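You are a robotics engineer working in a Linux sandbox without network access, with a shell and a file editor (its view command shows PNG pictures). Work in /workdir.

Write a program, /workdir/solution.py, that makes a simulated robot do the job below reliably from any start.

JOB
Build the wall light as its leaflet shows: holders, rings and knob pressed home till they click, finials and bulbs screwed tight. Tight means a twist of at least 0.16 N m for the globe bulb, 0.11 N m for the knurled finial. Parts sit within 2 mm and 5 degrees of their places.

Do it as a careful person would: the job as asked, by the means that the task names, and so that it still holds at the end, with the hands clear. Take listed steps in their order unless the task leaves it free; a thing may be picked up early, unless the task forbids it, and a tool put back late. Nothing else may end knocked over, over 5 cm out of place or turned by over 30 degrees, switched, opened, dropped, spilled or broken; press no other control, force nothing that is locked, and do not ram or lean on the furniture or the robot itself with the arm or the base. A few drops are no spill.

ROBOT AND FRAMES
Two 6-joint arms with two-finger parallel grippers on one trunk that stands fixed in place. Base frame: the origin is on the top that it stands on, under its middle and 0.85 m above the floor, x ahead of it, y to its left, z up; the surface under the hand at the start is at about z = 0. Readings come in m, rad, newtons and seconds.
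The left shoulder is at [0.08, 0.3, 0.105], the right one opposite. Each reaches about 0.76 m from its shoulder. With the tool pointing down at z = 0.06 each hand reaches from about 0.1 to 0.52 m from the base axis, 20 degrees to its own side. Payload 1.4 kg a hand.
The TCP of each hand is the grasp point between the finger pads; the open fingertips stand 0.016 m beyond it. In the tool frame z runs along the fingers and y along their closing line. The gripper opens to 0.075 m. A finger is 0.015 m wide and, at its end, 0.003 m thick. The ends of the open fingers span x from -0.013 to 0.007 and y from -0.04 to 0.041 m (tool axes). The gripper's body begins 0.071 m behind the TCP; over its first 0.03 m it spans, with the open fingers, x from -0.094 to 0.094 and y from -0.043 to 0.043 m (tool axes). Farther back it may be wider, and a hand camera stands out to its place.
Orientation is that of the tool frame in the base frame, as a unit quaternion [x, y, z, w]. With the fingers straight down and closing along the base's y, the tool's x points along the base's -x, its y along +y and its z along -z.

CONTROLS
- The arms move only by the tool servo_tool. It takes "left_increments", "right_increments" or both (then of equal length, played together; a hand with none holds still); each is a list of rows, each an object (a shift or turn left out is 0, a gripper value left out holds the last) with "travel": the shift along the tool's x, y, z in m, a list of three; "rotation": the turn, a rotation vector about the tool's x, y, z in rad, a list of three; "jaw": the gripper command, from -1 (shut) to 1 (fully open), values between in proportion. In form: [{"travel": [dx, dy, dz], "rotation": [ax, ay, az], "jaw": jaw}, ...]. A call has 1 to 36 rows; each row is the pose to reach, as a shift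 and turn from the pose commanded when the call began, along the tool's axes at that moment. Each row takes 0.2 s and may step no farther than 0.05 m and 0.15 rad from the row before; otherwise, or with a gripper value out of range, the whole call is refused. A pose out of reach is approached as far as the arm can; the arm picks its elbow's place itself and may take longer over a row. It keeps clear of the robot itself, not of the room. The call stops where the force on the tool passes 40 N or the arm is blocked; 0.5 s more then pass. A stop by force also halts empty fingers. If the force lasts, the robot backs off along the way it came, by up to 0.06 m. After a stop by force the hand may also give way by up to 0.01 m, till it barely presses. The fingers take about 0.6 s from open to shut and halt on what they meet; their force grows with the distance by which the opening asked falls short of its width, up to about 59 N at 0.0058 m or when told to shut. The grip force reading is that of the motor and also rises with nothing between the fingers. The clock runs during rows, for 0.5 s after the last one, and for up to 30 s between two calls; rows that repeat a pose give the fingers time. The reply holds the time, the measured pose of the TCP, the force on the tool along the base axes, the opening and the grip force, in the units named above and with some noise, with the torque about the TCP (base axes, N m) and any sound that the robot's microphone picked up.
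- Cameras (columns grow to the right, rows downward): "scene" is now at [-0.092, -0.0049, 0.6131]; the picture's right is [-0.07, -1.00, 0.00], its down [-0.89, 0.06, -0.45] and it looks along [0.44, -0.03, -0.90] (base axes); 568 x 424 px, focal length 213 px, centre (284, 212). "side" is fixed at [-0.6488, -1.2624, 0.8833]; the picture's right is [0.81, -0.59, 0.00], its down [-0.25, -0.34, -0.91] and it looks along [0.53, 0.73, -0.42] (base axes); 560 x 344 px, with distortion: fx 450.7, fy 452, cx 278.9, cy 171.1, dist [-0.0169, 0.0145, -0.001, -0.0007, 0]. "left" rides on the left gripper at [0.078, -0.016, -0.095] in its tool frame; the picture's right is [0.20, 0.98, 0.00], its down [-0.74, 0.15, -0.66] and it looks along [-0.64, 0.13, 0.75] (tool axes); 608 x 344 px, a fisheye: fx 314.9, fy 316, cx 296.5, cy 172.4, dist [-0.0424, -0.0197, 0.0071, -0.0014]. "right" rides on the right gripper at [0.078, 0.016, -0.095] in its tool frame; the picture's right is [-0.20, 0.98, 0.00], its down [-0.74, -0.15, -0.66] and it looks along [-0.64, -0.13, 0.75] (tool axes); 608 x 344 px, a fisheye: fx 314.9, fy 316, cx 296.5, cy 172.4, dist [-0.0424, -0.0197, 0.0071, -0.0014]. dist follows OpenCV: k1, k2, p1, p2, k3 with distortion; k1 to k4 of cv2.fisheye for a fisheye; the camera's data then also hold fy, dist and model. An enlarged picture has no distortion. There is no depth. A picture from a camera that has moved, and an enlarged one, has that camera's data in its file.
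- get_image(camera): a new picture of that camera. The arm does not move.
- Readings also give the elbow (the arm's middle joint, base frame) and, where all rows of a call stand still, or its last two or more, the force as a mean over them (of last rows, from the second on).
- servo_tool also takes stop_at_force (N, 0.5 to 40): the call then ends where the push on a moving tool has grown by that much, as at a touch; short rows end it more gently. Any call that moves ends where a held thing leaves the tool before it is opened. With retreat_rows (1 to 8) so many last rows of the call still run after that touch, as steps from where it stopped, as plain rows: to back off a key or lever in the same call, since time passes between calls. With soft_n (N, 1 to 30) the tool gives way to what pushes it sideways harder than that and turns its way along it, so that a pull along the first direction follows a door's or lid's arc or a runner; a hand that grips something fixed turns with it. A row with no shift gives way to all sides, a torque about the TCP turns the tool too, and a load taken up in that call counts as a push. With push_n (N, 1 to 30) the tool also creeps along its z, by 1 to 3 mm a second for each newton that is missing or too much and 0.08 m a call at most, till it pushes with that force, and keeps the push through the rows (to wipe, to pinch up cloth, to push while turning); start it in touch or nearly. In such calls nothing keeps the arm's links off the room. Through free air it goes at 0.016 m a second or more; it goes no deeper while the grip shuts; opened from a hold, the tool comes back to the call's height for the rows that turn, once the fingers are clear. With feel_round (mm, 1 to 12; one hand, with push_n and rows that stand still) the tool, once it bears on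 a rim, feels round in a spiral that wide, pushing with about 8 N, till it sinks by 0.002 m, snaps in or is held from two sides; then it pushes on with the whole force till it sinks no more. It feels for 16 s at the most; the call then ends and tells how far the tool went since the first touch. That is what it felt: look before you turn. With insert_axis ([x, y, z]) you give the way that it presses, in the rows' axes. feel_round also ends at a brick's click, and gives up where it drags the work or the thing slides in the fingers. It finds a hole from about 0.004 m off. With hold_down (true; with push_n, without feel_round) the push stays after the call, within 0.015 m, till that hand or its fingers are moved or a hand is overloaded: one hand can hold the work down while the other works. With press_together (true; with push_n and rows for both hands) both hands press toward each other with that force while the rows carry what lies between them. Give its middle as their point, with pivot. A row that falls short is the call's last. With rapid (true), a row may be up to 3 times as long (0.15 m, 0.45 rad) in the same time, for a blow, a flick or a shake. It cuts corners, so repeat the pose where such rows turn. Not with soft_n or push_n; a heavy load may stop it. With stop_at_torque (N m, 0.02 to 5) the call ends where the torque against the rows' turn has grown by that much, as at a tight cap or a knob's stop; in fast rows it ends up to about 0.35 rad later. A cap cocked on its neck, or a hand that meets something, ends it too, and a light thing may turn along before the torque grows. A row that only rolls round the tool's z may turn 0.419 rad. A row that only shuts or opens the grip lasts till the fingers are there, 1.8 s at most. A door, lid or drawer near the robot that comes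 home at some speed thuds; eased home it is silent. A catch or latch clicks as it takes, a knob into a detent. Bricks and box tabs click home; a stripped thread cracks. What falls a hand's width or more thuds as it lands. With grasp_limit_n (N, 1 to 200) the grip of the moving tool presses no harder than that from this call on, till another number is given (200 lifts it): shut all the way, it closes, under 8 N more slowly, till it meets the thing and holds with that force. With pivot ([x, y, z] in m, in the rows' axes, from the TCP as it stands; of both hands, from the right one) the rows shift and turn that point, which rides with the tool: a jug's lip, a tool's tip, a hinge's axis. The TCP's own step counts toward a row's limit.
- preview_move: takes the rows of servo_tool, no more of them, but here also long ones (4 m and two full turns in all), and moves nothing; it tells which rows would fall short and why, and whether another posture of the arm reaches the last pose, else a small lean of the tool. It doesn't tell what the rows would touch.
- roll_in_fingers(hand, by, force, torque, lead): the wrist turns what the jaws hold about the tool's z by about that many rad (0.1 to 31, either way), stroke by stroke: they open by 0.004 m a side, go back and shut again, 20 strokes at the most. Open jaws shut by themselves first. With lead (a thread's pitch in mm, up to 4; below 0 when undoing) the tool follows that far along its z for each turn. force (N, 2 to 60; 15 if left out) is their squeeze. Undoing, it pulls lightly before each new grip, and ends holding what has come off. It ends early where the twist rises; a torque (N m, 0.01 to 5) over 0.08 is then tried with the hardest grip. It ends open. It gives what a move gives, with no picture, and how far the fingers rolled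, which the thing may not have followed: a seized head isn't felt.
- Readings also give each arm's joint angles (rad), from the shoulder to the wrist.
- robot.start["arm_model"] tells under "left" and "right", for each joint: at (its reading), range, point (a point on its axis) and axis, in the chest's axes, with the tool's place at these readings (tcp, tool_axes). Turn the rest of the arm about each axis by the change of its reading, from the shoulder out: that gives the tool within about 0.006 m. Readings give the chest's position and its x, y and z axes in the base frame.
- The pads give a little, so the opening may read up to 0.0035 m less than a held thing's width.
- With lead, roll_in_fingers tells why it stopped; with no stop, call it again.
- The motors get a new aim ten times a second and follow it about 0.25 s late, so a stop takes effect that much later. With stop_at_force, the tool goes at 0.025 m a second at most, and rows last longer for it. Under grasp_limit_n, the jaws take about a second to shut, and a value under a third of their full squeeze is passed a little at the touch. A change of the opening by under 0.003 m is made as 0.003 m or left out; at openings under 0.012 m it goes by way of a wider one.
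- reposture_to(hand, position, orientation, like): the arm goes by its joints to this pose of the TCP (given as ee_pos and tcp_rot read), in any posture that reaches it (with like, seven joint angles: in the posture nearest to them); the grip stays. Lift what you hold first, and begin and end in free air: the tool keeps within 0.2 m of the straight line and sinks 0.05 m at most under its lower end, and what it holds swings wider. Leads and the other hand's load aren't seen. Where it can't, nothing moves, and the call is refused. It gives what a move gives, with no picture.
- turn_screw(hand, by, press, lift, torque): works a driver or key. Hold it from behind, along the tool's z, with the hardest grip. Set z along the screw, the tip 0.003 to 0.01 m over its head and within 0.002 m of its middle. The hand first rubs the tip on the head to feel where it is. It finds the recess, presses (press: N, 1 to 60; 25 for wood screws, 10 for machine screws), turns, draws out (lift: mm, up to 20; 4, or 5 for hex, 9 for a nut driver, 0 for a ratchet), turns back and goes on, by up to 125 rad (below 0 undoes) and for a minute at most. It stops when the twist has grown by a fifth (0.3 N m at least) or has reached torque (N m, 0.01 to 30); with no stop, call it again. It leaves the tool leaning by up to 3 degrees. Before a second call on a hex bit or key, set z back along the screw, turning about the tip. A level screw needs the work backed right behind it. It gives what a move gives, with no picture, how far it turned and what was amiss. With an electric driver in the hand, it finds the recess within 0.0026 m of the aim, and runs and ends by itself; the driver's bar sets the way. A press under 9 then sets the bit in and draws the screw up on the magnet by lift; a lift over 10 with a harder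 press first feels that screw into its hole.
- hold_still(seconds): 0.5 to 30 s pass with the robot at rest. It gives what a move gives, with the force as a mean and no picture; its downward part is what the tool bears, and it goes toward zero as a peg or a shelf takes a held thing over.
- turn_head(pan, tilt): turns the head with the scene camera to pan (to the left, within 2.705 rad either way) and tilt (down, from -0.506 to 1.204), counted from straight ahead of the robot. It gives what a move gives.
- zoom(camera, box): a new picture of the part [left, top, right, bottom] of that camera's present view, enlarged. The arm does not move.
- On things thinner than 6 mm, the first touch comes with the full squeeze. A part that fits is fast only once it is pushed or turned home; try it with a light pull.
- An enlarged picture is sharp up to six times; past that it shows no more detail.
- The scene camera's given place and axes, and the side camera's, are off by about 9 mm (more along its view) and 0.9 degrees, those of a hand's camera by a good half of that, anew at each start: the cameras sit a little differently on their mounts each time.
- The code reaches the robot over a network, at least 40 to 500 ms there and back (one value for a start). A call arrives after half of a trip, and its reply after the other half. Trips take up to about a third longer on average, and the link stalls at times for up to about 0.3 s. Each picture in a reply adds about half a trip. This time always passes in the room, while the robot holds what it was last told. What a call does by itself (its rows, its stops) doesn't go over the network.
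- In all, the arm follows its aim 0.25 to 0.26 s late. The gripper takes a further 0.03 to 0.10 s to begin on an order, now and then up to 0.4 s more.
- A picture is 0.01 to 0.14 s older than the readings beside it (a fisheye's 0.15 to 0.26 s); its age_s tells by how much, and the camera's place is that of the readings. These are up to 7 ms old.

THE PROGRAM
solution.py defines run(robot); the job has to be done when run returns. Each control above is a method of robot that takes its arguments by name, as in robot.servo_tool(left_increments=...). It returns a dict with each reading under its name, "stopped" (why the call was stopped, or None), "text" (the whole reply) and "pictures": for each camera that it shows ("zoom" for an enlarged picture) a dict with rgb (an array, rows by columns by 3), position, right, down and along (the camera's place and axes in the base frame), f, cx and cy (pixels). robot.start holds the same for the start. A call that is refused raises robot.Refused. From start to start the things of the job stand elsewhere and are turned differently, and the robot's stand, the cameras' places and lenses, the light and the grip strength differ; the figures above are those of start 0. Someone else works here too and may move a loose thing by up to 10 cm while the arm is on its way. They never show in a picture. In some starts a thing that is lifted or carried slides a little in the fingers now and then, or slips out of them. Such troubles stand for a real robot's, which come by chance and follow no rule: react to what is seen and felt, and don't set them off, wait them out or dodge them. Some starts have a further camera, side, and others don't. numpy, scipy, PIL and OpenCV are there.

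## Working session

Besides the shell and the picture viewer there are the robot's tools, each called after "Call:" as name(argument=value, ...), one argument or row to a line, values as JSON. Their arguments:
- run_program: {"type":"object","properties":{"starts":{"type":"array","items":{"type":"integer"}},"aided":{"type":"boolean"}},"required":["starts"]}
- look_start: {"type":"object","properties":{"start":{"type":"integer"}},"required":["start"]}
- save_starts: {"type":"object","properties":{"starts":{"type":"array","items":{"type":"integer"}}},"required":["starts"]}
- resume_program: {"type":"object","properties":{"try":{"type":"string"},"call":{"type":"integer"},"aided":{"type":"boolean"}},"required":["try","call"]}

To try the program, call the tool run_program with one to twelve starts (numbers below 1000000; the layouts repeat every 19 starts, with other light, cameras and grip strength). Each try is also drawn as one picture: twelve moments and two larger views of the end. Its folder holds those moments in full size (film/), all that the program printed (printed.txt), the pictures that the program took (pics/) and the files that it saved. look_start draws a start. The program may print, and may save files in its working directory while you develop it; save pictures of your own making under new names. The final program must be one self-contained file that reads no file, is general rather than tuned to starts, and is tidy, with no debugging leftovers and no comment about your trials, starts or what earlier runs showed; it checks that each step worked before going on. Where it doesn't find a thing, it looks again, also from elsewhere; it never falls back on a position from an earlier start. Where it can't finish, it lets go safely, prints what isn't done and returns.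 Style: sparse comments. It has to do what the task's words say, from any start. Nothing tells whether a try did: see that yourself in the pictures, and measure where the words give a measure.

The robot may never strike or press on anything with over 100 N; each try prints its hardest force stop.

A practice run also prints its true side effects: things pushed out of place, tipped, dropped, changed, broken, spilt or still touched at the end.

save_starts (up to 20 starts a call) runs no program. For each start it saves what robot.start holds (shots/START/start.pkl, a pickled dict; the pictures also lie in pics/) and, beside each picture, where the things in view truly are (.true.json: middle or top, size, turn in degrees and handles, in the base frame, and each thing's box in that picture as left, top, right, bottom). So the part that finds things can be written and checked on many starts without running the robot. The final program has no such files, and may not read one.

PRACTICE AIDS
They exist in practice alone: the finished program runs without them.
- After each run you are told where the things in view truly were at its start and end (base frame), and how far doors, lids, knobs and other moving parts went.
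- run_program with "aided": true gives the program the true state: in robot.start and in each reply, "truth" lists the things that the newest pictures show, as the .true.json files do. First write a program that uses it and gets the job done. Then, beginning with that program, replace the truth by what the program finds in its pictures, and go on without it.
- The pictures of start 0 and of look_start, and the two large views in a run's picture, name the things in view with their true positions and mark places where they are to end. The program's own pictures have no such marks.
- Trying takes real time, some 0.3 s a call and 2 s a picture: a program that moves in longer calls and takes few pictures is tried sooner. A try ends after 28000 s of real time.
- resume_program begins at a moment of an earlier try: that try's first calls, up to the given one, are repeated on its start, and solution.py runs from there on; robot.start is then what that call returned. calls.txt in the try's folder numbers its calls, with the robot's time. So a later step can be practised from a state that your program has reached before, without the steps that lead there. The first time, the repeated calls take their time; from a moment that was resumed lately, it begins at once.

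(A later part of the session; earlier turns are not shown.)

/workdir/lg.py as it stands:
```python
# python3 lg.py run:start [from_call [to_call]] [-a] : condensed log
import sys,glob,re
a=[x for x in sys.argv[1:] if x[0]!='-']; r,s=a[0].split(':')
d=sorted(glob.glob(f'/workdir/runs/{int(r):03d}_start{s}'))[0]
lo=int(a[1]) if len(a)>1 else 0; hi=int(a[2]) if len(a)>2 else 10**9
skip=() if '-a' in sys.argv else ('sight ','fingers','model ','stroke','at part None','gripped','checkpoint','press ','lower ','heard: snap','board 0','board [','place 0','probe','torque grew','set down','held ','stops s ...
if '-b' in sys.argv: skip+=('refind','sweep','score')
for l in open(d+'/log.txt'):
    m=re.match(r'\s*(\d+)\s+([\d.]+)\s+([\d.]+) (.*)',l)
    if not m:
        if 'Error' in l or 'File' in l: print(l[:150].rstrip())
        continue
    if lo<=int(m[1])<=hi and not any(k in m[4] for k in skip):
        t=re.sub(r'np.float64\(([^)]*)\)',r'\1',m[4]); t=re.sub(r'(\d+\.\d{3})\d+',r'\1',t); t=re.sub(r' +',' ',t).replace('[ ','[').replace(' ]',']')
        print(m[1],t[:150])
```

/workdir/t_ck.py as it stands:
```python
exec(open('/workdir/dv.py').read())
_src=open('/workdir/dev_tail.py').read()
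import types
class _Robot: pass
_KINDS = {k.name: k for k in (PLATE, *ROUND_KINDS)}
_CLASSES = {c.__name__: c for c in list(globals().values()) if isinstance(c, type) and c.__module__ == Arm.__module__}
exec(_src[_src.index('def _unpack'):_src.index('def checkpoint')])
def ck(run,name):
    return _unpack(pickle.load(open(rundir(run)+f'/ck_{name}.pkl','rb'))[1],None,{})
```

```bash
cd /workdir && cat mkfinal.py && cat t_tr.py && wc -l src/*.py && df -h /workdir | tail -1
```

```text
# python3 mkfinal.py [out]: the sources without log lines
import glob,re,sys,ast
s=''.join(open(f).read() for f in sorted(glob.glob('/workdir/src/[a-z]_*.py')))
s=''.join(l for l in s.splitlines(True) if not re.match(r'\s*log\(',l) and not l.rstrip().endswith('# dev'))
assert not re.search(r'(?<![.\w])log\(',s)
compile(s,'solution.py','exec'); open(sys.argv[1] if len(sys.argv)>1 else '/workdir/solution.py','w').write(s); print(len(s.splitlines()),'lines')
exec(open('t_ck.py').read())
import glob
for d in sorted(glob.glob('runs/04[2345]_*')):
    r=f"{int(d[5:8])}:{d.split('start')[1]}"
    try: j=ck(r,'survey')
    except Exception as e: print(r,e); continue
    b=j.bench
    pl=[t for t in b.things if t.kind is PLATE][0]
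    s=''
    for T,h,_ in b.trays: s+=' (%4.0f %4.0f %4.0f)'%(T[0,3]*1e3,T[1,3]*1e3,math.atan2(T[1,0],T[0,0])/RAD)
    print('%-7s L%-2d'%(r,int(r.split(':')[1])%19),s,' plate in tray',(apply(inv(b.trays[0][0]),pl.centre)[:2]*1e3).round())
   195 src/a_geom.py
   381 src/b_vision.py
   317 src/c_parts.py
   245 src/d_arm.py
   146 src/e_space.py
   287 src/f_bench.py
   170 src/g_survey.py
   410 src/h_handler.py
   330 src/i_job.py
    11 src/j_run.py
  2492 total
/dev/vda        252G   13G   69G  16% /
```

```bash
cd /workdir && sed 's/04\[2345\]/047/' t_tr.py > tmp/t_tr47.py && python3 tmp/t_tr47.py; python3 lg.py 47:112 | cut -c1-170 | tail -70; cat ex/full.py; cat dev_tail.py
```

```text
47:111  L16  ( 309  597    1) ( 311   -3    0)  plate in tray [88. -4.]
47:112  L17  ( 322  384   -1) ( 310 -212   -1)  plate in tray [90. -2.]
47:76   L0   ( 316  274   -0) ( 312 -307   -1)  plate in tray [91. 11.]
47:85   L9   ( 347  485   -1) ( 327 -113   -1)  plate in tray [82. -5.]
5 tray 0 0.46 [322.46 383.92]
6 tray 1 0.63 [309.82 -211.86]
65 track 0.89 [-0.24 -0.28 -0.17 3.03 -2.65 0.42]
79  bulb [390.2 -133.3 57.4] axis [0.01 -0. 1.] score 0.88 sharp 1551 
79  bulb [387.1 -301.2 57.5] axis [0.01 -0.01 1.] score 0.90 sharp 1412 
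79  bulb [421.2 -240.1 31.5] axis [-0.63 -0.67 0.38] score 0.97 sharp 1401 
79  finial [244.7 500.8 14.6] axis [-0.98 0.18 0.1] score 0.78 sharp 2016 
79  finial [246.3 357.6 13.1] axis [-0.92 -0.38 0.08] score 0.88 sharp 1967 
79  holder [139.7 277. 12.6] axis [0.33 0.94 -0.01] score 1.00 sharp 1694 
79  holder [87.5 431. 14.8] axis [0.49 0.87 -0.] score 1.00 sharp 2136 
79  holder [85.5 511.9 14.7] axis [0.99 0.13 -0.] score 1.00 sharp 1903 
79  knob [150.5 471.9 9.6] axis [0. -0. 1.] score 0.97 sharp 1833 
79  plate [412.2 380.5 14.3] axis [0. 0. 1.] score 1.00 sharp 1848 
79  ring [296.1 -198.5 12.1] axis [-0. -0. 1.] score 0.75 sharp 1566 
79  ring [322.3 -141.8 12.1] axis [-0. -0. 1.] score 0.76 sharp 1567 
79  ring [305.3 -318.2 11.9] axis [0. -0. 1.] score 0.76 sharp 1472 
79  rosette [247.1 423.5 11.3] axis [-0. -0. 1.] score 0.96 sharp 1668 
79  rosette [337.2 434.1 10.9] axis [-0. 0. 1.] score 0.99 sharp 1924 
79  rosette [328.4 281.6 11.1] axis [0. 0. 1.] score 0.86 sharp 1849 
79  shade [234.6 -131.2 10.8] axis [-0. 0. 1.] score 0.94 sharp 1732 
79  shade [230.9 -307.5 11.7] axis [-0. -0. 1.] score 0.77 sharp 1550 
79  shade [233. -219.5 10.8] axis [-0. -0. 1.] score 0.77 sharp 1618 
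79 plan holder left cost 3.70 [85.52 511.87 14.72] lean 60 1.51 0.031 0.77 0.041 [360. 203.14 25.5] 0.001
81 refind holder [0.91, 0.91] [0.21 1.55 1.29] [-0.99 -0.13 0.] True
81 plan holder left cost 2.13 [85.72 513.42 16.01] lean 54 0.39 0.041 0.63 0.041 [360. 203.14 25.5] 0.001
83 refind holder [1.0] [-1.88 0.26 1.11] [-0.99 -0.13 0.] False
95 release 0.037 0.037 [-0.89 0.84 -1.82]
96 plan holder left direct cost 0.04 [362.5 201.87 25.5] lean 0 0.03 0.041 0.01 0.041 [280.13 154.08 47.7] 0.001
98 refind holder [0.97] [-1.14 0.25 0.84] [0. -0. 1.] True
121 straighten [2.9 -1. 2.4] [-0.08 -0.02 -0.02]
123 release 0.037 0.037 [-1. -0.02 -0.74]
125 DONE holder (-0.08, 0.013) True
125 plan holder left cost 2.82 [87.48 431.03 14.81] lean 60 0.61 0.041 0.77 0.041 [200. 23.14 25.5] 0.001
128 refind holder [0.9, 0.9] [0.67 1.48 0.32] [-0.49 -0.87 0.] True
128 plan holder left cost 4.14 [88.14 432.5 15.13] lean -114 0.19 0.041 0.13 0.041 [320. 363.14 17.5] 0.001
132 refind holder [0.93] [-1.22 -0.25 0.79] [-0.49 -0.87 -0.04] False
145 release 0.037 0.037 [-0.72 -0.04 -1.66]
146 plan holder left cost 3.33 [320.71 363.45 17.5] lean -48 0.39 0.041 1.54 0.035 [360. 203.14 25.5] 0.001
148 refind holder [0.91, 0.91] [-0.13 -0.61 1.91] [-0.96 -0.28 0.] True
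152 refind holder [0.96] [-0.55 -0.34 -0.1] [-0.96 -0.28 0.01] True
162 release 0.029 0.029 [-0. -0.03 0.05]
163 plan holder left direct cost 0.04 [361.62 202.67 25.5] lean 0 0.03 0.041 0.01 0.041 [319.07 84.07 47.7] 0.001
165 refind holder [0.97] [-2.34 -1.14 1.12] [0. -0. 1.] True
187 straighten [-2.8 3.1 -1.3] [-0.11 -0.04 -0.03]
189 release 0.037 0.037 [0.16 -0.32 0.]
191 DONE holder (0.0, 0.013) True
191 plan holder left cost 4.75 [139.74 276.98 12.57] lean 60 2.55 0.031 0.76 0.041 [180. -36.86 25.5] -0.002
193  * preview_move None ["left hand would fall short: row 18 (row 18: the arm would meet the robot's body; short by 0.004 m and 0.0 rad; another posture 
193 plan holder left cost 6.79 [139.74 276.98 12.57] lean -90 2.91 0.031 0.00 0.041 [320. 363.14 17.5] -0.002
194  * preview_move None ["left hand would fall short: row 12 (row 12: the arm would meet the robot's body; short by 0.004 m and 0.0 rad; another posture 
194 plan holder left cost 6.96 [139.74 276.98 12.57] lean 84 2.72 0.031 0.20 0.041 [320. 363.14 17.5] -0.002
197 refind holder [0.97] [0.45 1.03 2.5] [0.33 0.94 0.01] True
208 release 0.037 0.037 [-0.3 -0.27 -2.3]
209 plan holder left cost 2.66 [320.19 363.23 17.5] lean -42 0.71 0.041 0.69 0.041 [200. 23.14 25.5] 0.001
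211 refind holder [1.0, 1.0] [0.12 -0.59 1.73] [-0.75 0.66 0.] True
213 refind holder [0.91] [-0.35 2.18 -0.1] [-0.75 0.66 0.] True
227 release 0.037 0.037 [0.49 0.14 -0.96]
228 plan holder left direct cost 0.01 [198.9 23.52 25.5] lean 0 0.01 0.041 0.00 0.041 [357.16 14.3 47.7] 0.001
230 refind holder [0.69] [0.31 -1.17 0.99] [0. 0. 1.] True
252 straighten [-3.7 4.3 -2.9] [-0.08 0.05 -0.01]
254 release 0.037 0.037 [0.31 -0.33 0.21]
256 DONE holder (0.08, 0.013) True
256 end
def develop(robot):
    go_on(Job(robot))


# ---- development harness (not part of the final program)
import pickle, time, os, traceback, sys
np.set_printoptions(precision=2, suppress=True, linewidth=220)
_LOG = open('log.txt', 'w')
class _State: calls = 0; t = 0.0; views = 0; truth = None; cpu = time.process_time()
def log(*a): print('%4d %6.1f %5.1f' % (_State.calls, _State.t, time.process_time() - _State.cpu), *a, file=_LOG, flush=True)
_PLAIN = ('time_s', 'left_', 'right_', 'chest ', 'head pan', 'left joints allow', 'right joints allow')
class _Robot:
    def __init__(s, robot): s._r = robot; s.start = robot.start; s.Refused = robot.Refused
    def __getattr__(s, name):
        f = getattr(s._r, name)
        def call(**k):
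            _State.calls += 1
            r = f(**k)
            _State.t = r.get('time_s', _State.t); _State.last = r
            if r.get('truth'): _State.truth = r['truth']
            extra = [l[:300] for l in r.get('text', '').splitlines() if 'stops so far' not in l and 'every row is in' not in l and name not in ('zoom', 'get_image') and not l.startswith(_PLAIN)]
            if r.get('stopped') or extra: log('   *', name, r.get('stopped'), extra)
            return r
        return call
def _record(cls):
    plain = cls.look
    def look(self, *a, **k):
        v = plain(self, *a, **k); v.cam = getattr(self, 'name', 'scene'); v.n = _State.views; v.call = _State.calls
        v.truth = _State.last.get('truth'); v.opening = getattr(self, 'opening', None); v.eye = getattr(self, 'eye', None)
        _State.views += 1; _flush(); _PENDING.append(v)
        return v
    cls.look = look
_PENDING = []
def _flush():
    while _PENDING:
        v = _PENDING.pop(); d = {k: x for k, x in vars(v).items() if k != 'layers'}
        d['rgb'] = cv2.imencode('.png', v.rgb)[1]; d['blocked'] = cv2.imencode('.png', v.blocked)[1]
        pickle.dump(d, open('view%03d.pkl' % v.n, 'wb'))
_record(Arm); _record(Bench)
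_KINDS = {k.name: k for k in (PLATE, *ROUND_KINDS)}
_CLASSES = {c.__name__: c for c in list(globals().values()) if isinstance(c, type) and c.__module__ == Arm.__module__}
def _pack(o, memo):
    if id(o) in memo: return memo[id(o)]
    if isinstance(o, Kind): return ('#kind', o.name)
    if isinstance(o, _Robot): return ('#robot',)
    if isinstance(o, (View, Fit)) or type(o).__name__ == 'generator': return None
    if type(o).__name__ in _CLASSES:
        d = memo[id(o)] = {'#class': type(o).__name__}
        d.update({k: _pack(v, memo) for k, v in vars(o).items() if k != 'stances'}); return d
    if isinstance(o, (list, tuple)): return type(o)(_pack(v, memo) for v in o)
    if isinstance(o, dict): return {k: _pack(v, memo) for k, v in o.items() if k not in ('rgb', 'truth')}
    return o
def _unpack(o, robot, memo):
    if id(o) in memo: return memo[id(o)]
    if isinstance(o, tuple) and o and isinstance(o[0], str) and o[0][0] == '#': return robot if o[0] == '#robot' else _KINDS[o[1]]
    if isinstance(o, dict) and '#class' in o:
        name = o['#class']; cls = _CLASSES.get('Job', _CLASSES[name]) if name in ('Surveyor', 'Handler', 'Job') else _CLASSES[name]
        x = memo[id(o)] = object.__new__(cls)
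        vars(x).update({k: _unpack(v, robot, memo) for k, v in o.items() if k != '#class'}); return x
    if isinstance(o, (list, tuple)): return type(o)(_unpack(v, robot, memo) for v in o)
    if isinstance(o, dict): return {k: _unpack(v, robot, memo) for k, v in o.items()}
    return o
def checkpoint(job, name):
    _flush(); pickle.dump((_State.calls, _pack(job, {})), open('ck_%s.pkl' % name, 'wb')); log('== checkpoint', name, 'call', _State.calls)
def restore(robot, path):
    _State.calls, data = pickle.load(open(path, 'rb')); job = _unpack(data, robot, {}); _State.last = robot.start
    _State.views = 500; job.__class__ = Job
    for a in job.arms: a.refused = getattr(a, 'refused', []); a.clicked = False; a.adopt(a.x)
    job.busy = getattr(job, 'busy', job.arms[0])
    for k, v in dict(least=0.001, lost=None, search=None, stances={}).items(): vars(job).setdefault(k, v)
    for t in job.bench.things:
        for k, v in dict(strikes=0, turned=0.0, askew=False).items(): vars(t).setdefault(k, v)
    return job
def show_things(bench):
    for t in sorted(bench.things, key=lambda t: t.kind.name):
        log('   ', t.kind.name, (t.centre * 1e3).round(1), 'axis', t.T[:3, 2].round(2), 'score %.2f sharp %.0f' % (t.score, t.sharpness), 'fitted' * t.fitted)
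def run(robot):
    cv2.setNumThreads(1)
    robot = _Robot(robot)
    try:
        develop(robot)
    except Exception:
        log(traceback.format_exc()); print(traceback.format_exc()[-600:])
    finally:
        _flush(); log('end')
def go_on(job):
    try:
        if not job.bench.surveyed:
            job.survey(); show_things(job.bench); checkpoint(job, 'survey')
        for step in STEPS:
            for k, at in enumerate(step.places):
                if not any(t.fitted and t.kind is step.kind and abs(t.place[0, 3] - at[0]) < 0.01 for t in job.bench.things):
                    job.fit(step, at); checkpoint(job, step.kind.name + str(k))
    except Trouble as e:
        log('TROUBLE', e); print(e); show_things(job.bench)
    left = job.finish(); print('left:', left); log('left:', left)
    job.bench.look(job.bench.board[:3, 3] + (0, 0, 0.05), 0.15)
```

```bash
cd /workdir && cat src/h_handler.py
```

```text
# ---------------------------------------------------------------- handling

TIP, HOVER, SET_RISE, MOST_LEAN, DETOUR, SHAVES = 0.016, 0.035, 0.025, 54, 1.0, (0.001, -0.002, -0.005)
Stance = collections.namedtuple('Stance', 'cost tool gap')
Plan = collections.namedtuple('Plan', 'cost arm thing clasp pick target put')


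def cheapest(options):
    return min(filter(None, options), key=lambda option: option.cost, default=None)


@functools.cache
def clasps(kind, most_lean):
    """The tool's poses in the frame of a part that it holds, with their costs. For a mere move, lean hardly counts and
    a long part may be taken by its ends; to fit a bulb, the camera should see its cap."""
    move = most_lean > MOST_LEAN
    worth = lambda lean: 0.1 * abs(lean * RAD) if move else abs(lean * RAD) + (kind is BULB) * (2 if lean < 0 else 0.4 * (lean < 10))
    options = [(worth(lean) + 0.15 * k + abs(skew), kind.grip, lean, skew, 0, depth)
               for lean in range(-174, 181, 6) if abs(lean) <= most_lean for k, depth in enumerate(kind.depths)
               for skew in ((0, -0.6, 0.6) if move and kind is BULB else (0,))]
    if move and kind in (HOLDER, FINIAL):
        options += [(0.8 + 0.2 * k + 40 * abs(aside), kind.height / 2, 90, skew * RAD, aside, depth)
                    for skew in (-90, 90) for aside in (0, -0.005, 0.005) for k, depth in enumerate(kind.depths[1:])]
    return [(cost, tool_pose(EZ * grip, 0, lean * RAD) @ spin(skew) @ shift(x=0.002 + aside, z=depth - TIP))
            for cost, grip, lean, skew, aside, depth in sorted(options)]


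def ways_round(kind, T):
    """The part's pose turned about its axis in each way that it may be taken, with a cost."""
    if kind is PLATE:
        return [(T, 0), (T @ spin(math.pi), 0)]
    if T[2, 2] > 0.9 or T[2, 2] < -0.9:
        return [(T @ spin(k * math.pi / 12), 0) for k in range(24)]
    y = unit(cross(EZ, T[:3, 2]))
    T = pose(np.c_[cross(y, T[:3, 2]), y, T[:3, 2]], T[:3, 3])
    return [(T @ spin(half + a), abs(a)) for half in (0, math.pi) for a in (0, -0.25, 0.25, -0.5, 0.5)]


def nearest_like(kind, T, target):
    """The target, turned about its axis to be as like T as it can."""
    x = inv(target)[:3, :3] @ between(T[:3, 2], target[:3, 2]) @ T[:3, 0]
    turn = math.atan2(x[1], x[0])
    return target @ spin(round(turn / math.pi) * math.pi if kind is PLATE else turn)


def deepest(arm, q, kind, T):
    """The posture that is commanded to bring a part to T: beyond q where it is pressed home there."""
    return q + arm.pressing(q, -28 * EZ) if kind in (HOLDER, RING, KNOB) and T[2, 3] > SLAB_TOP else q


class Handler(Surveyor):
    """Picks parts up and sets them down."""

    def __init__(self, robot):
        super().__init__(robot)
        self.least, self.stances, self.shunned = SHAVES[0], {}, []
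        self.start_afresh()

    def start_afresh(self):
        self.lost, self.search = None, None
        for arm in self.arms:
            arm.refused = []

    def stance(self, arm, space, kind, T, G, rise):
        """The handiest pose of the tool for a part at T, held at G, that is free for a straight rise."""
        key = arm, T.tobytes(), G.tobytes(), rise, self.least
        if key not in self.stances:
            self.stances[key] = self.best_stance(arm, space, kind, T, G, rise, self.least)
        return self.stances[key]

    @staticmethod
    def best_stance(arm, space, kind, T, G, rise, least):
        options, best, width = [], Stance(math.inf, None, None), kind.span(inv(G))
        tight = lambda gap: (max(0, 0.009 - gap) / 0.008) ** 2 if gap > least else math.inf
        for turned, cost in ways_round(kind, T):
            tool = turned @ G
            q = arm.solve(tool, 0.05) if tool[2, 2] < -0.35 else None
            top = None if q is None else arm.solve(shift(z=rise) @ tool, 0.04)
            if top is not None and all(abs(top - refused).max() > 0.15 for refused in arm.refused):
                cramped = max(0, 0.15 - min(arm.chain.margin(q), arm.chain.margin(top)))
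                options.append((cost + 1.5 * (1 + tool[2, 2]) + 3 * cramped + 0.1 * abs(q[5]), tool, q, top))
        for cost, tool, q, top in sorted(options, key=lambda o: o[0]):
            if cost >= best.cost - 0.02:
                break
            cost += 0.5 * space.hides(*apply(tool, [arm.eye[:3, 3], 0 * EZ]) + 0.5 * rise * EZ)
            room = guard_gap(arm, arm.chain.frames(deepest(arm, q, kind, T)), width)
            for extra, play in ((0, 0.016), (0.1, 0.01), (0.25, 0.006), (0.5, 0.0045)):
                opening, gap = min(0.075, width + play), room
                for s in (0, 0.15, 0.35, 0.65, 1):
                    if cost + extra + tight(gap) < best.cost - 0.02:
                        gap = min(gap, space.hand_gap(arm, q + s * (top - q), opening, T=shift(z=s * rise) @ tool))
                if cost + extra + tight(gap) < best.cost - 0.02:
                    best = Stance(cost + extra + tight(gap), tool, opening)
                if gap < least - 0.04:
                    break
        return best if best.gap else None

    def plan(self, arm, thing, targets, rise, most_lean, start=None):
        """The handiest way for this arm to take a thing, from where it is or from start, straight to a (cost, pose) target."""
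        kind, space, best = thing.kind, self.bench.space(arm, [thing], others=False), None
        doubt = 0.3 * thing.strikes + 2 * max(0, 0.7 - thing.score)
        for cost, G in clasps(kind, most_lean):
            for more, target in targets:
                more += doubt + cost
                pick = (best is None or more < best.cost) and self.stance(arm, space, kind, thing.T if start is None else start, G, HOVER)
                put = pick and (best is None or more + pick.cost < best.cost) and self.stance(arm, space, kind, target, G, rise)
                best = cheapest([best, put and Plan(more + pick.cost + put.cost, arm, thing, G, pick, target, put)])
        return best

    def rests(self, thing, arms, lying):
        """Poses on clear ground, handy for these arms, in which a thing may stand, or lie with its top toward the last arm."""
        bench, kind, spots = self.bench, thing.kind, []
        space = Space(bench.furniture() + [s for t in bench.things if t is not thing for s in t.solids()])
        for xy in (vec(x, y) for x in np.arange(0.1, bench.back, 0.02) for y in np.arange(*bench.ends, 0.02)):
            reach = [norm(xy - arm.foot[:2, 3]) for arm in arms]
            floors = {bench.floor(xy + d) for d in itertools.product((-0.035, 0.035), repeat=2)}
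            if min(reach) > 0.19 and max(reach) < 0.48 and norm(xy) > 0.17 and len(floors) == 1:
                gap = space.gap(np.array([[*xy, bench.floor(xy) + 0.025, 0.02]]))
                cost = 3 * max(abs(r - 0.3) for r in reach) + 15 * (Space.FAR - gap) + 0.3 * norm(xy - thing.centre[:2])
                if gap > kind.radius - 0.008 and all(norm(xy - other) > 0.03 for other in self.shunned):
                    spots.append((cost + 0.2 * (lying and not bench.floor(xy)), xy))
        used, capsized = [], thing.capsized
        turns = (-1.3, 1.3, -1.6, 1.6, -1.9, 1.9, math.pi) if capsized else (0, -1.2, 1.2, -1.9, 1.9) if kind is BULB else (0, -1, 1)
        for _, xy in sorted(spots, key=lambda s: s[0]):
            if len(used) < 4 and all(norm(xy - other) > 0.05 for other in used):
                used.append(xy)
                bearing = math.atan2(*(arms[-1].foot[:2, 3] - xy)[::-1])
                postures = [(t * RAD, bearing + a) for t in kind.lies[:1] or [88] * capsized for a in turns] if lying else [(0, 0)]
                for T in (kind.resting(xy, bench.floor(xy), *posture) for posture in postures):
                    rim = apply(T, kind.rim)
                    level = kind is not PLATE or all(bench.floor(p + (p - xy) / 4) == bench.floor(xy) for p in rim[:, :2])
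                    if level and (lying or kind is not BULB) and space.gap(np.c_[rim, np.zeros(len(rim))]) > 0.006:
                        yield T

    def detour(self, thing, ideal, direct, lying):
        """The handiest way to set a thing down where direct(thing, pose) has a plan for it, or where it can be stood up."""
        def onward(rest):
            if thing.kind is BULB or not lying:
                return direct(thing, rest)
            xy = thing.kind.centre(rest)[:2]
            return self.plan(ideal.arm, thing, [(DETOUR + ideal.cost, thing.kind.resting(xy, self.bench.floor(xy)))], SET_RISE, 90, rest)

        plans = []
        for arm in self.arms:
            space = self.bench.space(arm, [thing], others=False)
            if any(self.stance(arm, space, thing.kind, thing.T, G, HOVER) for _, G in clasps(thing.kind, 180)):
                ways = [(onward(rest), rest) for rest in self.rests(thing, (arm, ideal.arm), lying)]
                targets = [(DETOUR + (way.cost if way else 8) + 0.02 * k, rest) for k, (way, rest) in enumerate(ways)
                           if way or (lying and thing.capsized)]
                plans.append(self.plan(arm, thing, targets, SET_RISE, 180))
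        return cheapest(plans)

    def handiest(self, thing, target, rise):
        """The plan that suits target best, wherever the thing is now; a closer shave where there is no other."""
        self.stances = {}
        for self.least in SHAVES:
            plan = cheapest(self.plan(arm, thing, [(0, target)], rise, MOST_LEAN, target) for arm in self.arms)
            if plan:
                return plan
        raise Trouble(f'no hand reaches the place of the {thing.kind.name}')

    def choose(self, things, target, rise, spare_lean):
        """The next move with one of these things: straight to target where that is handy, else to a rest on the way."""
        ideal = self.handiest(things[0], target, rise)
        for k, self.least in enumerate(SHAVES[SHAVES.index(self.least):]):
            lean = min(MOST_LEAN, abs(math.asin(ideal.clasp[0, 2])) / RAD + spare_lean + 12 * k + 1)
            direct = lambda thing, start=None: cheapest(self.plan(arm, thing, [(0, target)], rise, lean, start) for arm in self.arms)
            plan = cheapest(map(direct, things))
            for lying, bearable in ((False, 1.5), (True, 3.5)):
                if plan is None or plan.cost > ideal.cost + bearable:
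                    plan = cheapest([plan, *(self.detour(thing, ideal, direct, lying) for thing in things)])
            if plan:
                return plan
        return None

    def inspect(self, arm, thing):
        """Looks at a thing from close by."""
        kind = thing.kind
        distance, radius = (0.3, 0.16) if kind is PLATE else (0.17, kind.height / 2 + 0.03)
        if not self.stand_over(arm, thing.centre, distance, thing):
            thing.sure = True
            return True
        same = self.refind(arm, thing, self.view_from_hand(arm, thing.centre, radius), thorough=True)
        if same is None:
            self.lose(thing)
        return same

    def refind(self, arm, thing, view, thorough=False):
        """Corrects a thing's pose from a close view; tells whether it is about as was thought, None if it is not seen."""
        kind, before, bench = thing.kind, copy.copy(thing), self.bench
        among = [(bench.assembly(), bench.board)] if thing.askew else None
        view = view.without(*among[0]) if among else view
        fits = [rest_fit(view, kind, thing.T, 0.005 if among else 0.003, 5000 if among else 1500, among)]
        doubtful = thorough or not fits[0] or fits[0].score < (0.8 if kind is KNOB else 0.6)
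        if doubtful and kind is not PLATE and (among or bench.open_ground(thing.centre[:2], 0.1)):
            others = [(t.kind, t.T) for t in bench.things if t is not thing and (t.kind.tint == kind.tint if t.fitted else t.likely)]
            near = lambda xy: np.linalg.norm(xy - before.centre[:2], axis=-1) < 0.025
            fits += spot(view, kind, bench.floor, near, others, 2, among)
        fit = max(filter(None, fits), key=lambda f: f.score + 0.03 * (f is fits[0]), default=None)
        log('refind', kind.name, [f and round(f.score, 2) for f in fits], fit and (kind.centre(fit.T) - before.centre) * 1e3, fit and fit.T[:3, 2], fit and fit.sure)
        if fit and thing.score > 0.8 and norm(kind.centre(fit.T) - thing.centre) < 0.004:
            fit.score = max(fit.score, 0.85 * fit.quality)
        if not fit or fit.score < (0.62 if bench.outskirts(thing.centre[:2]) else 0.5):
            return None
        thing.seen(fit)
        return norm(thing.centre - before.centre) < 0.008 and angle_of(thing.T[:3, 2], before.T[:3, 2]) < 0.25

    def lose(self, thing, fell=False):
        """Forgets a thing and shuns its place as a rest; the next search begins there, unless it was a doubtful find."""
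        self.bench.things.remove(thing)
        self.shunned.append(thing.centre[:2])
        fell = fell or self.bench.on_board(thing.centre[:2])
        if fell or thing.score > 0.8:
            thing.askew = thing.askew or fell
            self.lost, self.search = thing, None

    def recheck(self, arm, thing):
        """Is the thing under the hand still as it was? Where it doesn't show from here, the hand looks from elsewhere."""
        kind, home, gap = thing.kind, arm.q, arm.gap
        size = 0.11 if kind is PLATE else max(kind.radius, kind.height / 2) + 0.02
        same = self.refind(arm, thing, self.view_from_hand(arm, thing.centre, size))
        return self.inspect(arm, thing) and self.travel(arm, home, gap=gap, rest=2) if same is None else same

    def take(self, plan, recheck):
        """Shuts the fingers on the planned thing; False where it has to be planned anew."""
        arm, thing, kind = plan.arm, plan.thing, plan.thing.kind
        self.make_room(arm)
        if (thing.askew or not thing.upright) and (thing.sharpness < 3500 or not thing.sure) and not self.inspect(arm, thing):
            return False
        taken, planned = plan.pick.tool @ inv(plan.clasp), arm.solve(shift(z=HOVER) @ plan.pick.tool)
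        above = arm.solve(shift(z=HOVER) @ nearest_like(kind, taken, thing.T) @ plan.clasp, 0.01)
        below = arm.solve(plan.pick.tool)
        wide = min(0.075, plan.pick.gap + 0.02 * all(guard_gap(arm, arm.chain.frames(q), 0.075) > 0.015 for q in (planned, below)))
        if above is None or not self.travel(arm, above, gap=wide, rest=2, then=[below]):
            arm.refused.append(planned)
            return False
        if not recheck(arm, thing):
            return False
        tool = nearest_like(kind, taken, thing.T) @ plan.clasp
        reach = min(HOVER, kind.height - kind.grip + kind.depths[0] + 0.004 if thing.upright else kind.radius + 0.012)
        miss = lambda: norm(arm.tool[:3, 3] - tool[:3, 3])
        stopped = arm.glide(shift(z=reach) @ tool, gap=plan.pick.gap)
        arm.settle(shift(z=reach) @ tool, 0.001)
        stopped = stopped or arm.glide(shift(z=0.004) @ tool, pace=0.008) or arm.glide(tool, rest=0)
        log('at part', stopped, (arm.tool[:3, 3] - tool[:3, 3]) * 1e3, arm.force)
        if not stopped and arm.tool[2, 3] - tool[2, 3] < 0.005:
            arm.settle(tool, 0.001, tries=2)
            for _ in range(4):
                if miss() > 0.003:
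                    arm.glide(tool)
        if not stopped and miss() < 0.0035:
            hold = inv(arm.tool) @ nearest_like(kind, taken, thing.T)
            arm.grip(kind.squeeze)
            log('gripped', arm.opening, arm.reply[arm.name + '_grip_force'], (arm.tool[:3, 3] - tool[:3, 3]) * 1e3)
            if -0.005 < arm.opening - kind.span(hold) < 0.002:
                arm.held, arm.hold = thing, centred(kind, hold)
                return True
            arm.open(plan.pick.gap)
        else:
            arm.refused.append(planned)
        arm.glide(shift(z=HOVER) @ tool)
        thing.sharpness, thing.strikes = 1, thing.strikes + 1
        return False

    def pick(self, plan):
        if self.take(plan, self.recheck):
            plan.arm.glide(shift(z=0.012) @ plan.arm.tool, shift(z=HOVER) @ plan.arm.tool)
        return self.holding(plan.arm)

    def holding(self, arm):
        """Is the part still in the fingers? One that has slipped out is forgotten."""
        if arm.held and arm.empty:
            log('LOST', arm.held.kind.name, arm.opening, arm.tool[:3, 3] * 1e3)
            arm.held.T = arm.tool @ arm.hold
            self.lose(arm.held, fell=True)
            arm.held = None
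        return arm.held is not None

    def sight_held(self, arm):
        """Measures how the part sits in the fingers."""
        kind = arm.held.kind
        size = 0.1 if kind is PLATE else max(kind.radius, kind.height / 2) + 0.012
        view = arm.look(apply(arm.tool, apply(arm.hold, EZ * kind.height / 2) + 0.02 * EX * (kind is PLATE)), size)
        view.cov = np.zeros((6, 6))
        about = adjoint(inv(arm.hold) @ pose(p=apply(arm.hold, EZ * kind.grip)))
        T, shape, fits = view.T @ inv(arm.eye) @ arm.hold, kind.shape if kind is SHADE else kind.outside, []
        tilt = 0.001 if axis_hidden(view, kind, T) else 0.03 if kind.height > 0.03 else 0.008
        for doubt, tilt in ((1, tilt), (4, 0.1 if tilt > 0.001 else tilt)):
            skew = tilt if kind is BULB else 0.008
            spread = about * vec(0.0012 * doubt, 0.0005, 0.001 * doubt, skew, tilt, skew)
            fits += filter(None, [find(view, shape, T, spread, tries=1500 * doubt)])
        log('held', kind.name, *('%.2f %s' % (f.quality, np.linalg.solve(about, untwist(inv(arm.hold) @ arm.eye @ f.C)) * 1e3) for f in fits))
        fit = max(fits, key=lambda f: f.quality - (0.1 if f.quality > 0.7 else 0.2) * fits.index(f), default=None)
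        if fit and fit.quality > 0.42:
            arm.hold = arm.eye @ fit.C
            return True
        return False

    def carry(self, arm, target, rise):
        """Brings the held part over target and measures it there, or higher up where it is hidden; gives the stance, or None."""
        raised = False
        for _ in range(5):
            hold = arm.hold
            stance = self.best_stance(arm, self.bench.space(arm, [arm.held]), arm.held.kind, target, inv(hold), rise, self.least - 0.004)
            if stance is None:
                break
            above, inward = arm.solve(shift(z=rise) @ stance.tool), 0.004 * unit(arm.foot[:2, 3] - target[:2, 3])
            below = [arm.solve(shift(*aside) @ stance.tool, -0.1) for aside in (0 * inward, inward)]
            arrived = self.travel(arm, above, rest=2, then=[deepest(arm, q, arm.held.kind, target) for q in below if q is not None])
            if not self.holding(arm):
                break
            if not arrived:
                arm.refused.append(above)
            elif not self.sight_held(arm) and not raised:
                raised, aloft = True, arm.solve(shift(z=0.06) @ arm.tool)
                if aloft is not None and self.travel(arm, aloft, rest=2):
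                    self.sight_held(arm)
            elif norm(arm.hold[:3, 3] - hold[:3, 3]) < 0.003:
                return stance
        return None

    def tool_for(self, arm, target):
        """The tool's pose, the nearest to its present one, that puts the held part at target."""
        return nearest_like(arm.held.kind, arm.tool @ arm.hold, target) @ inv(arm.hold)

    def release(self, arm, rise):
        """Opens the fingers as far as they have room, never so far that they wedge in a shade, and lifts them off."""
        thing, tool, space, width = arm.held, arm.tool, self.bench.space(arm, [arm.held]), arm.held.kind.span(arm.hold)
        in_shade = thing.kind is RING and self.bench.on_board(tool[:2, 3])
        plays = (0.003,) if in_shade else (0.012, 0.008, 0.0045)
        thing.T, arm.held = tool @ arm.hold, None
        arm.open(width + max(plays, key=lambda play: min(0.003, space.hand_gap(arm, arm.q, width + play)) + 0.05 * play))
        log('release', arm.gap, arm.opening, (arm.tool[:3, 3] - tool[:3, 3]) * 1e3)
        if in_shade and arm.opening < arm.gap - 0.0006:
            arm.settle(tool, 0.001, tries=2)
            log('eased', arm.gap, arm.opening)
        if arm.glide(shift(z=0.01) @ tool, shift(z=rise) @ tool):
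            arm.glide(tool @ shift(z=-rise))

    def set_down(self, arm, targets):
        """Sets the held part down in the first of these poses that the arm can reach, else on whatever is below it."""
        thing = arm.held
        for target in targets:
            if self.carry(arm, target, SET_RISE):
                tool = self.tool_for(arm, target)
                arm.glide(shift(z=0.005) @ tool)
                arm.settle(shift(z=0.005) @ tool, 0.002, tries=2)
                stopped = arm.glide(shift(z=-0.002) @ tool, pace=0.004, free=False)
                log('set down', (arm.tool[:3, 3] - tool[:3, 3]) * 1e3, arm.force)
                if stopped or arm.tool[2, 3] - tool[2, 3] > 0.007:
                    arm.glide(shift(z=SET_RISE) @ tool)
                elif self.holding(arm):
                    self.release(arm, SET_RISE)
                    thing.T = shift(*(thing.centre - thing.kind.centre(target))[:2]) @ target
                    thing.askew, thing.sharpness = False, 1000
            if not self.holding(arm):
                return
        any(arm.glide(shift(z=-0.025) @ arm.tool, free=False, stop_at_force=7) for _ in range(12))
        self.release(arm, SET_RISE)
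        self.lose(thing, fell=True)

    def resorts(self, arm):
        """All poses in which the held part might be set down; tipped ones serve where it has turned in the fingers."""
        thing = arm.held
        if thing.kind is PLATE:
            yield thing.T
        standing = list(self.rests(thing, [arm], False))
        yield from standing
        yield from self.rests(thing, [arm], True)
        yield thing.T
        for T, yaw in itertools.product(standing, range(6)):
            yield thing.kind.resting(T[:2, 3], T[2, 3], 0.4, yaw)

    def locate(self, kind, near):
        """The parts of a kind to choose from, fallen ones before all others; looks for one that is missing."""
        bench, lost = self.bench, self.lost
        if kind in bench.missing():
            self.search = self.search or self.searches(kind, lost.centre if lost else near, lost if lost and lost.askew else None)
            any(kind not in bench.missing() for _ in self.search)
        things = sorted((t for t in bench.loose(kind) if t.likely), key=lambda t: t.strikes - t.score)
        if not things:
            raise Trouble(f'no {kind.name} is to be found')
        return [t for t in things if t.askew] or things

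    def advance(self, things, target, rise, spare_lean):
        """Makes one move with one of these things; gives the arm that then holds it ready for target, or None."""
        plan = self.choose(things, target, rise, spare_lean)
        if plan is None:
            log('no plan', things[0].kind.name, [t.centre * 1e3 for t in things])
            self.make_room(min(self.arms, key=lambda arm: norm(arm.foot[:3, 3] - things[0].centre)))
            things[0].strikes += 2
            self.inspect(self.busy, things[0])
            return None
        log('plan', plan.thing.kind.name, plan.arm.name, 'direct' * (plan.target is target), 'cost %.2f' % plan.cost, plan.thing.centre * 1e3, 'lean %.0f' % (math.atan2(plan.clasp[0, 2], -plan.clasp[2, 2]) / RAD), '%.2f %.3f %.2f %.3f' % (plan.pick.cost, plan.pick.gap, plan.put.cost, plan.put.gap), plan.thing.kind.centre(plan.target) * 1e3, self.least)
        if self.pick(plan) and plan.target is not target:
            self.set_down(plan.arm, itertools.chain([plan.target], self.resorts(plan.arm)))
        return plan.arm if plan.arm.held else None


def centred(kind, hold):
    """How a part at hold, in the tool's frame, sits once the fingers have shut on it."""
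    R, endwise = hold[:3, :3], kind.span(hold) != kind.width
    grip, across = (kind.height / 2, R[:, 2]) if endwise else (kind.grip, R[:, 1])
    if endwise or kind is PLATE:
        R = between(across, EY * np.sign(across[1])) @ R
    elif kind is not BULB:
        R = between(R[:, 2], unit(R[:, 2] * (1, 0, 1))) @ R
    return pose(R, apply(hold, EZ * grip) * (1, 0, 1)) @ shift(z=-grip)
```

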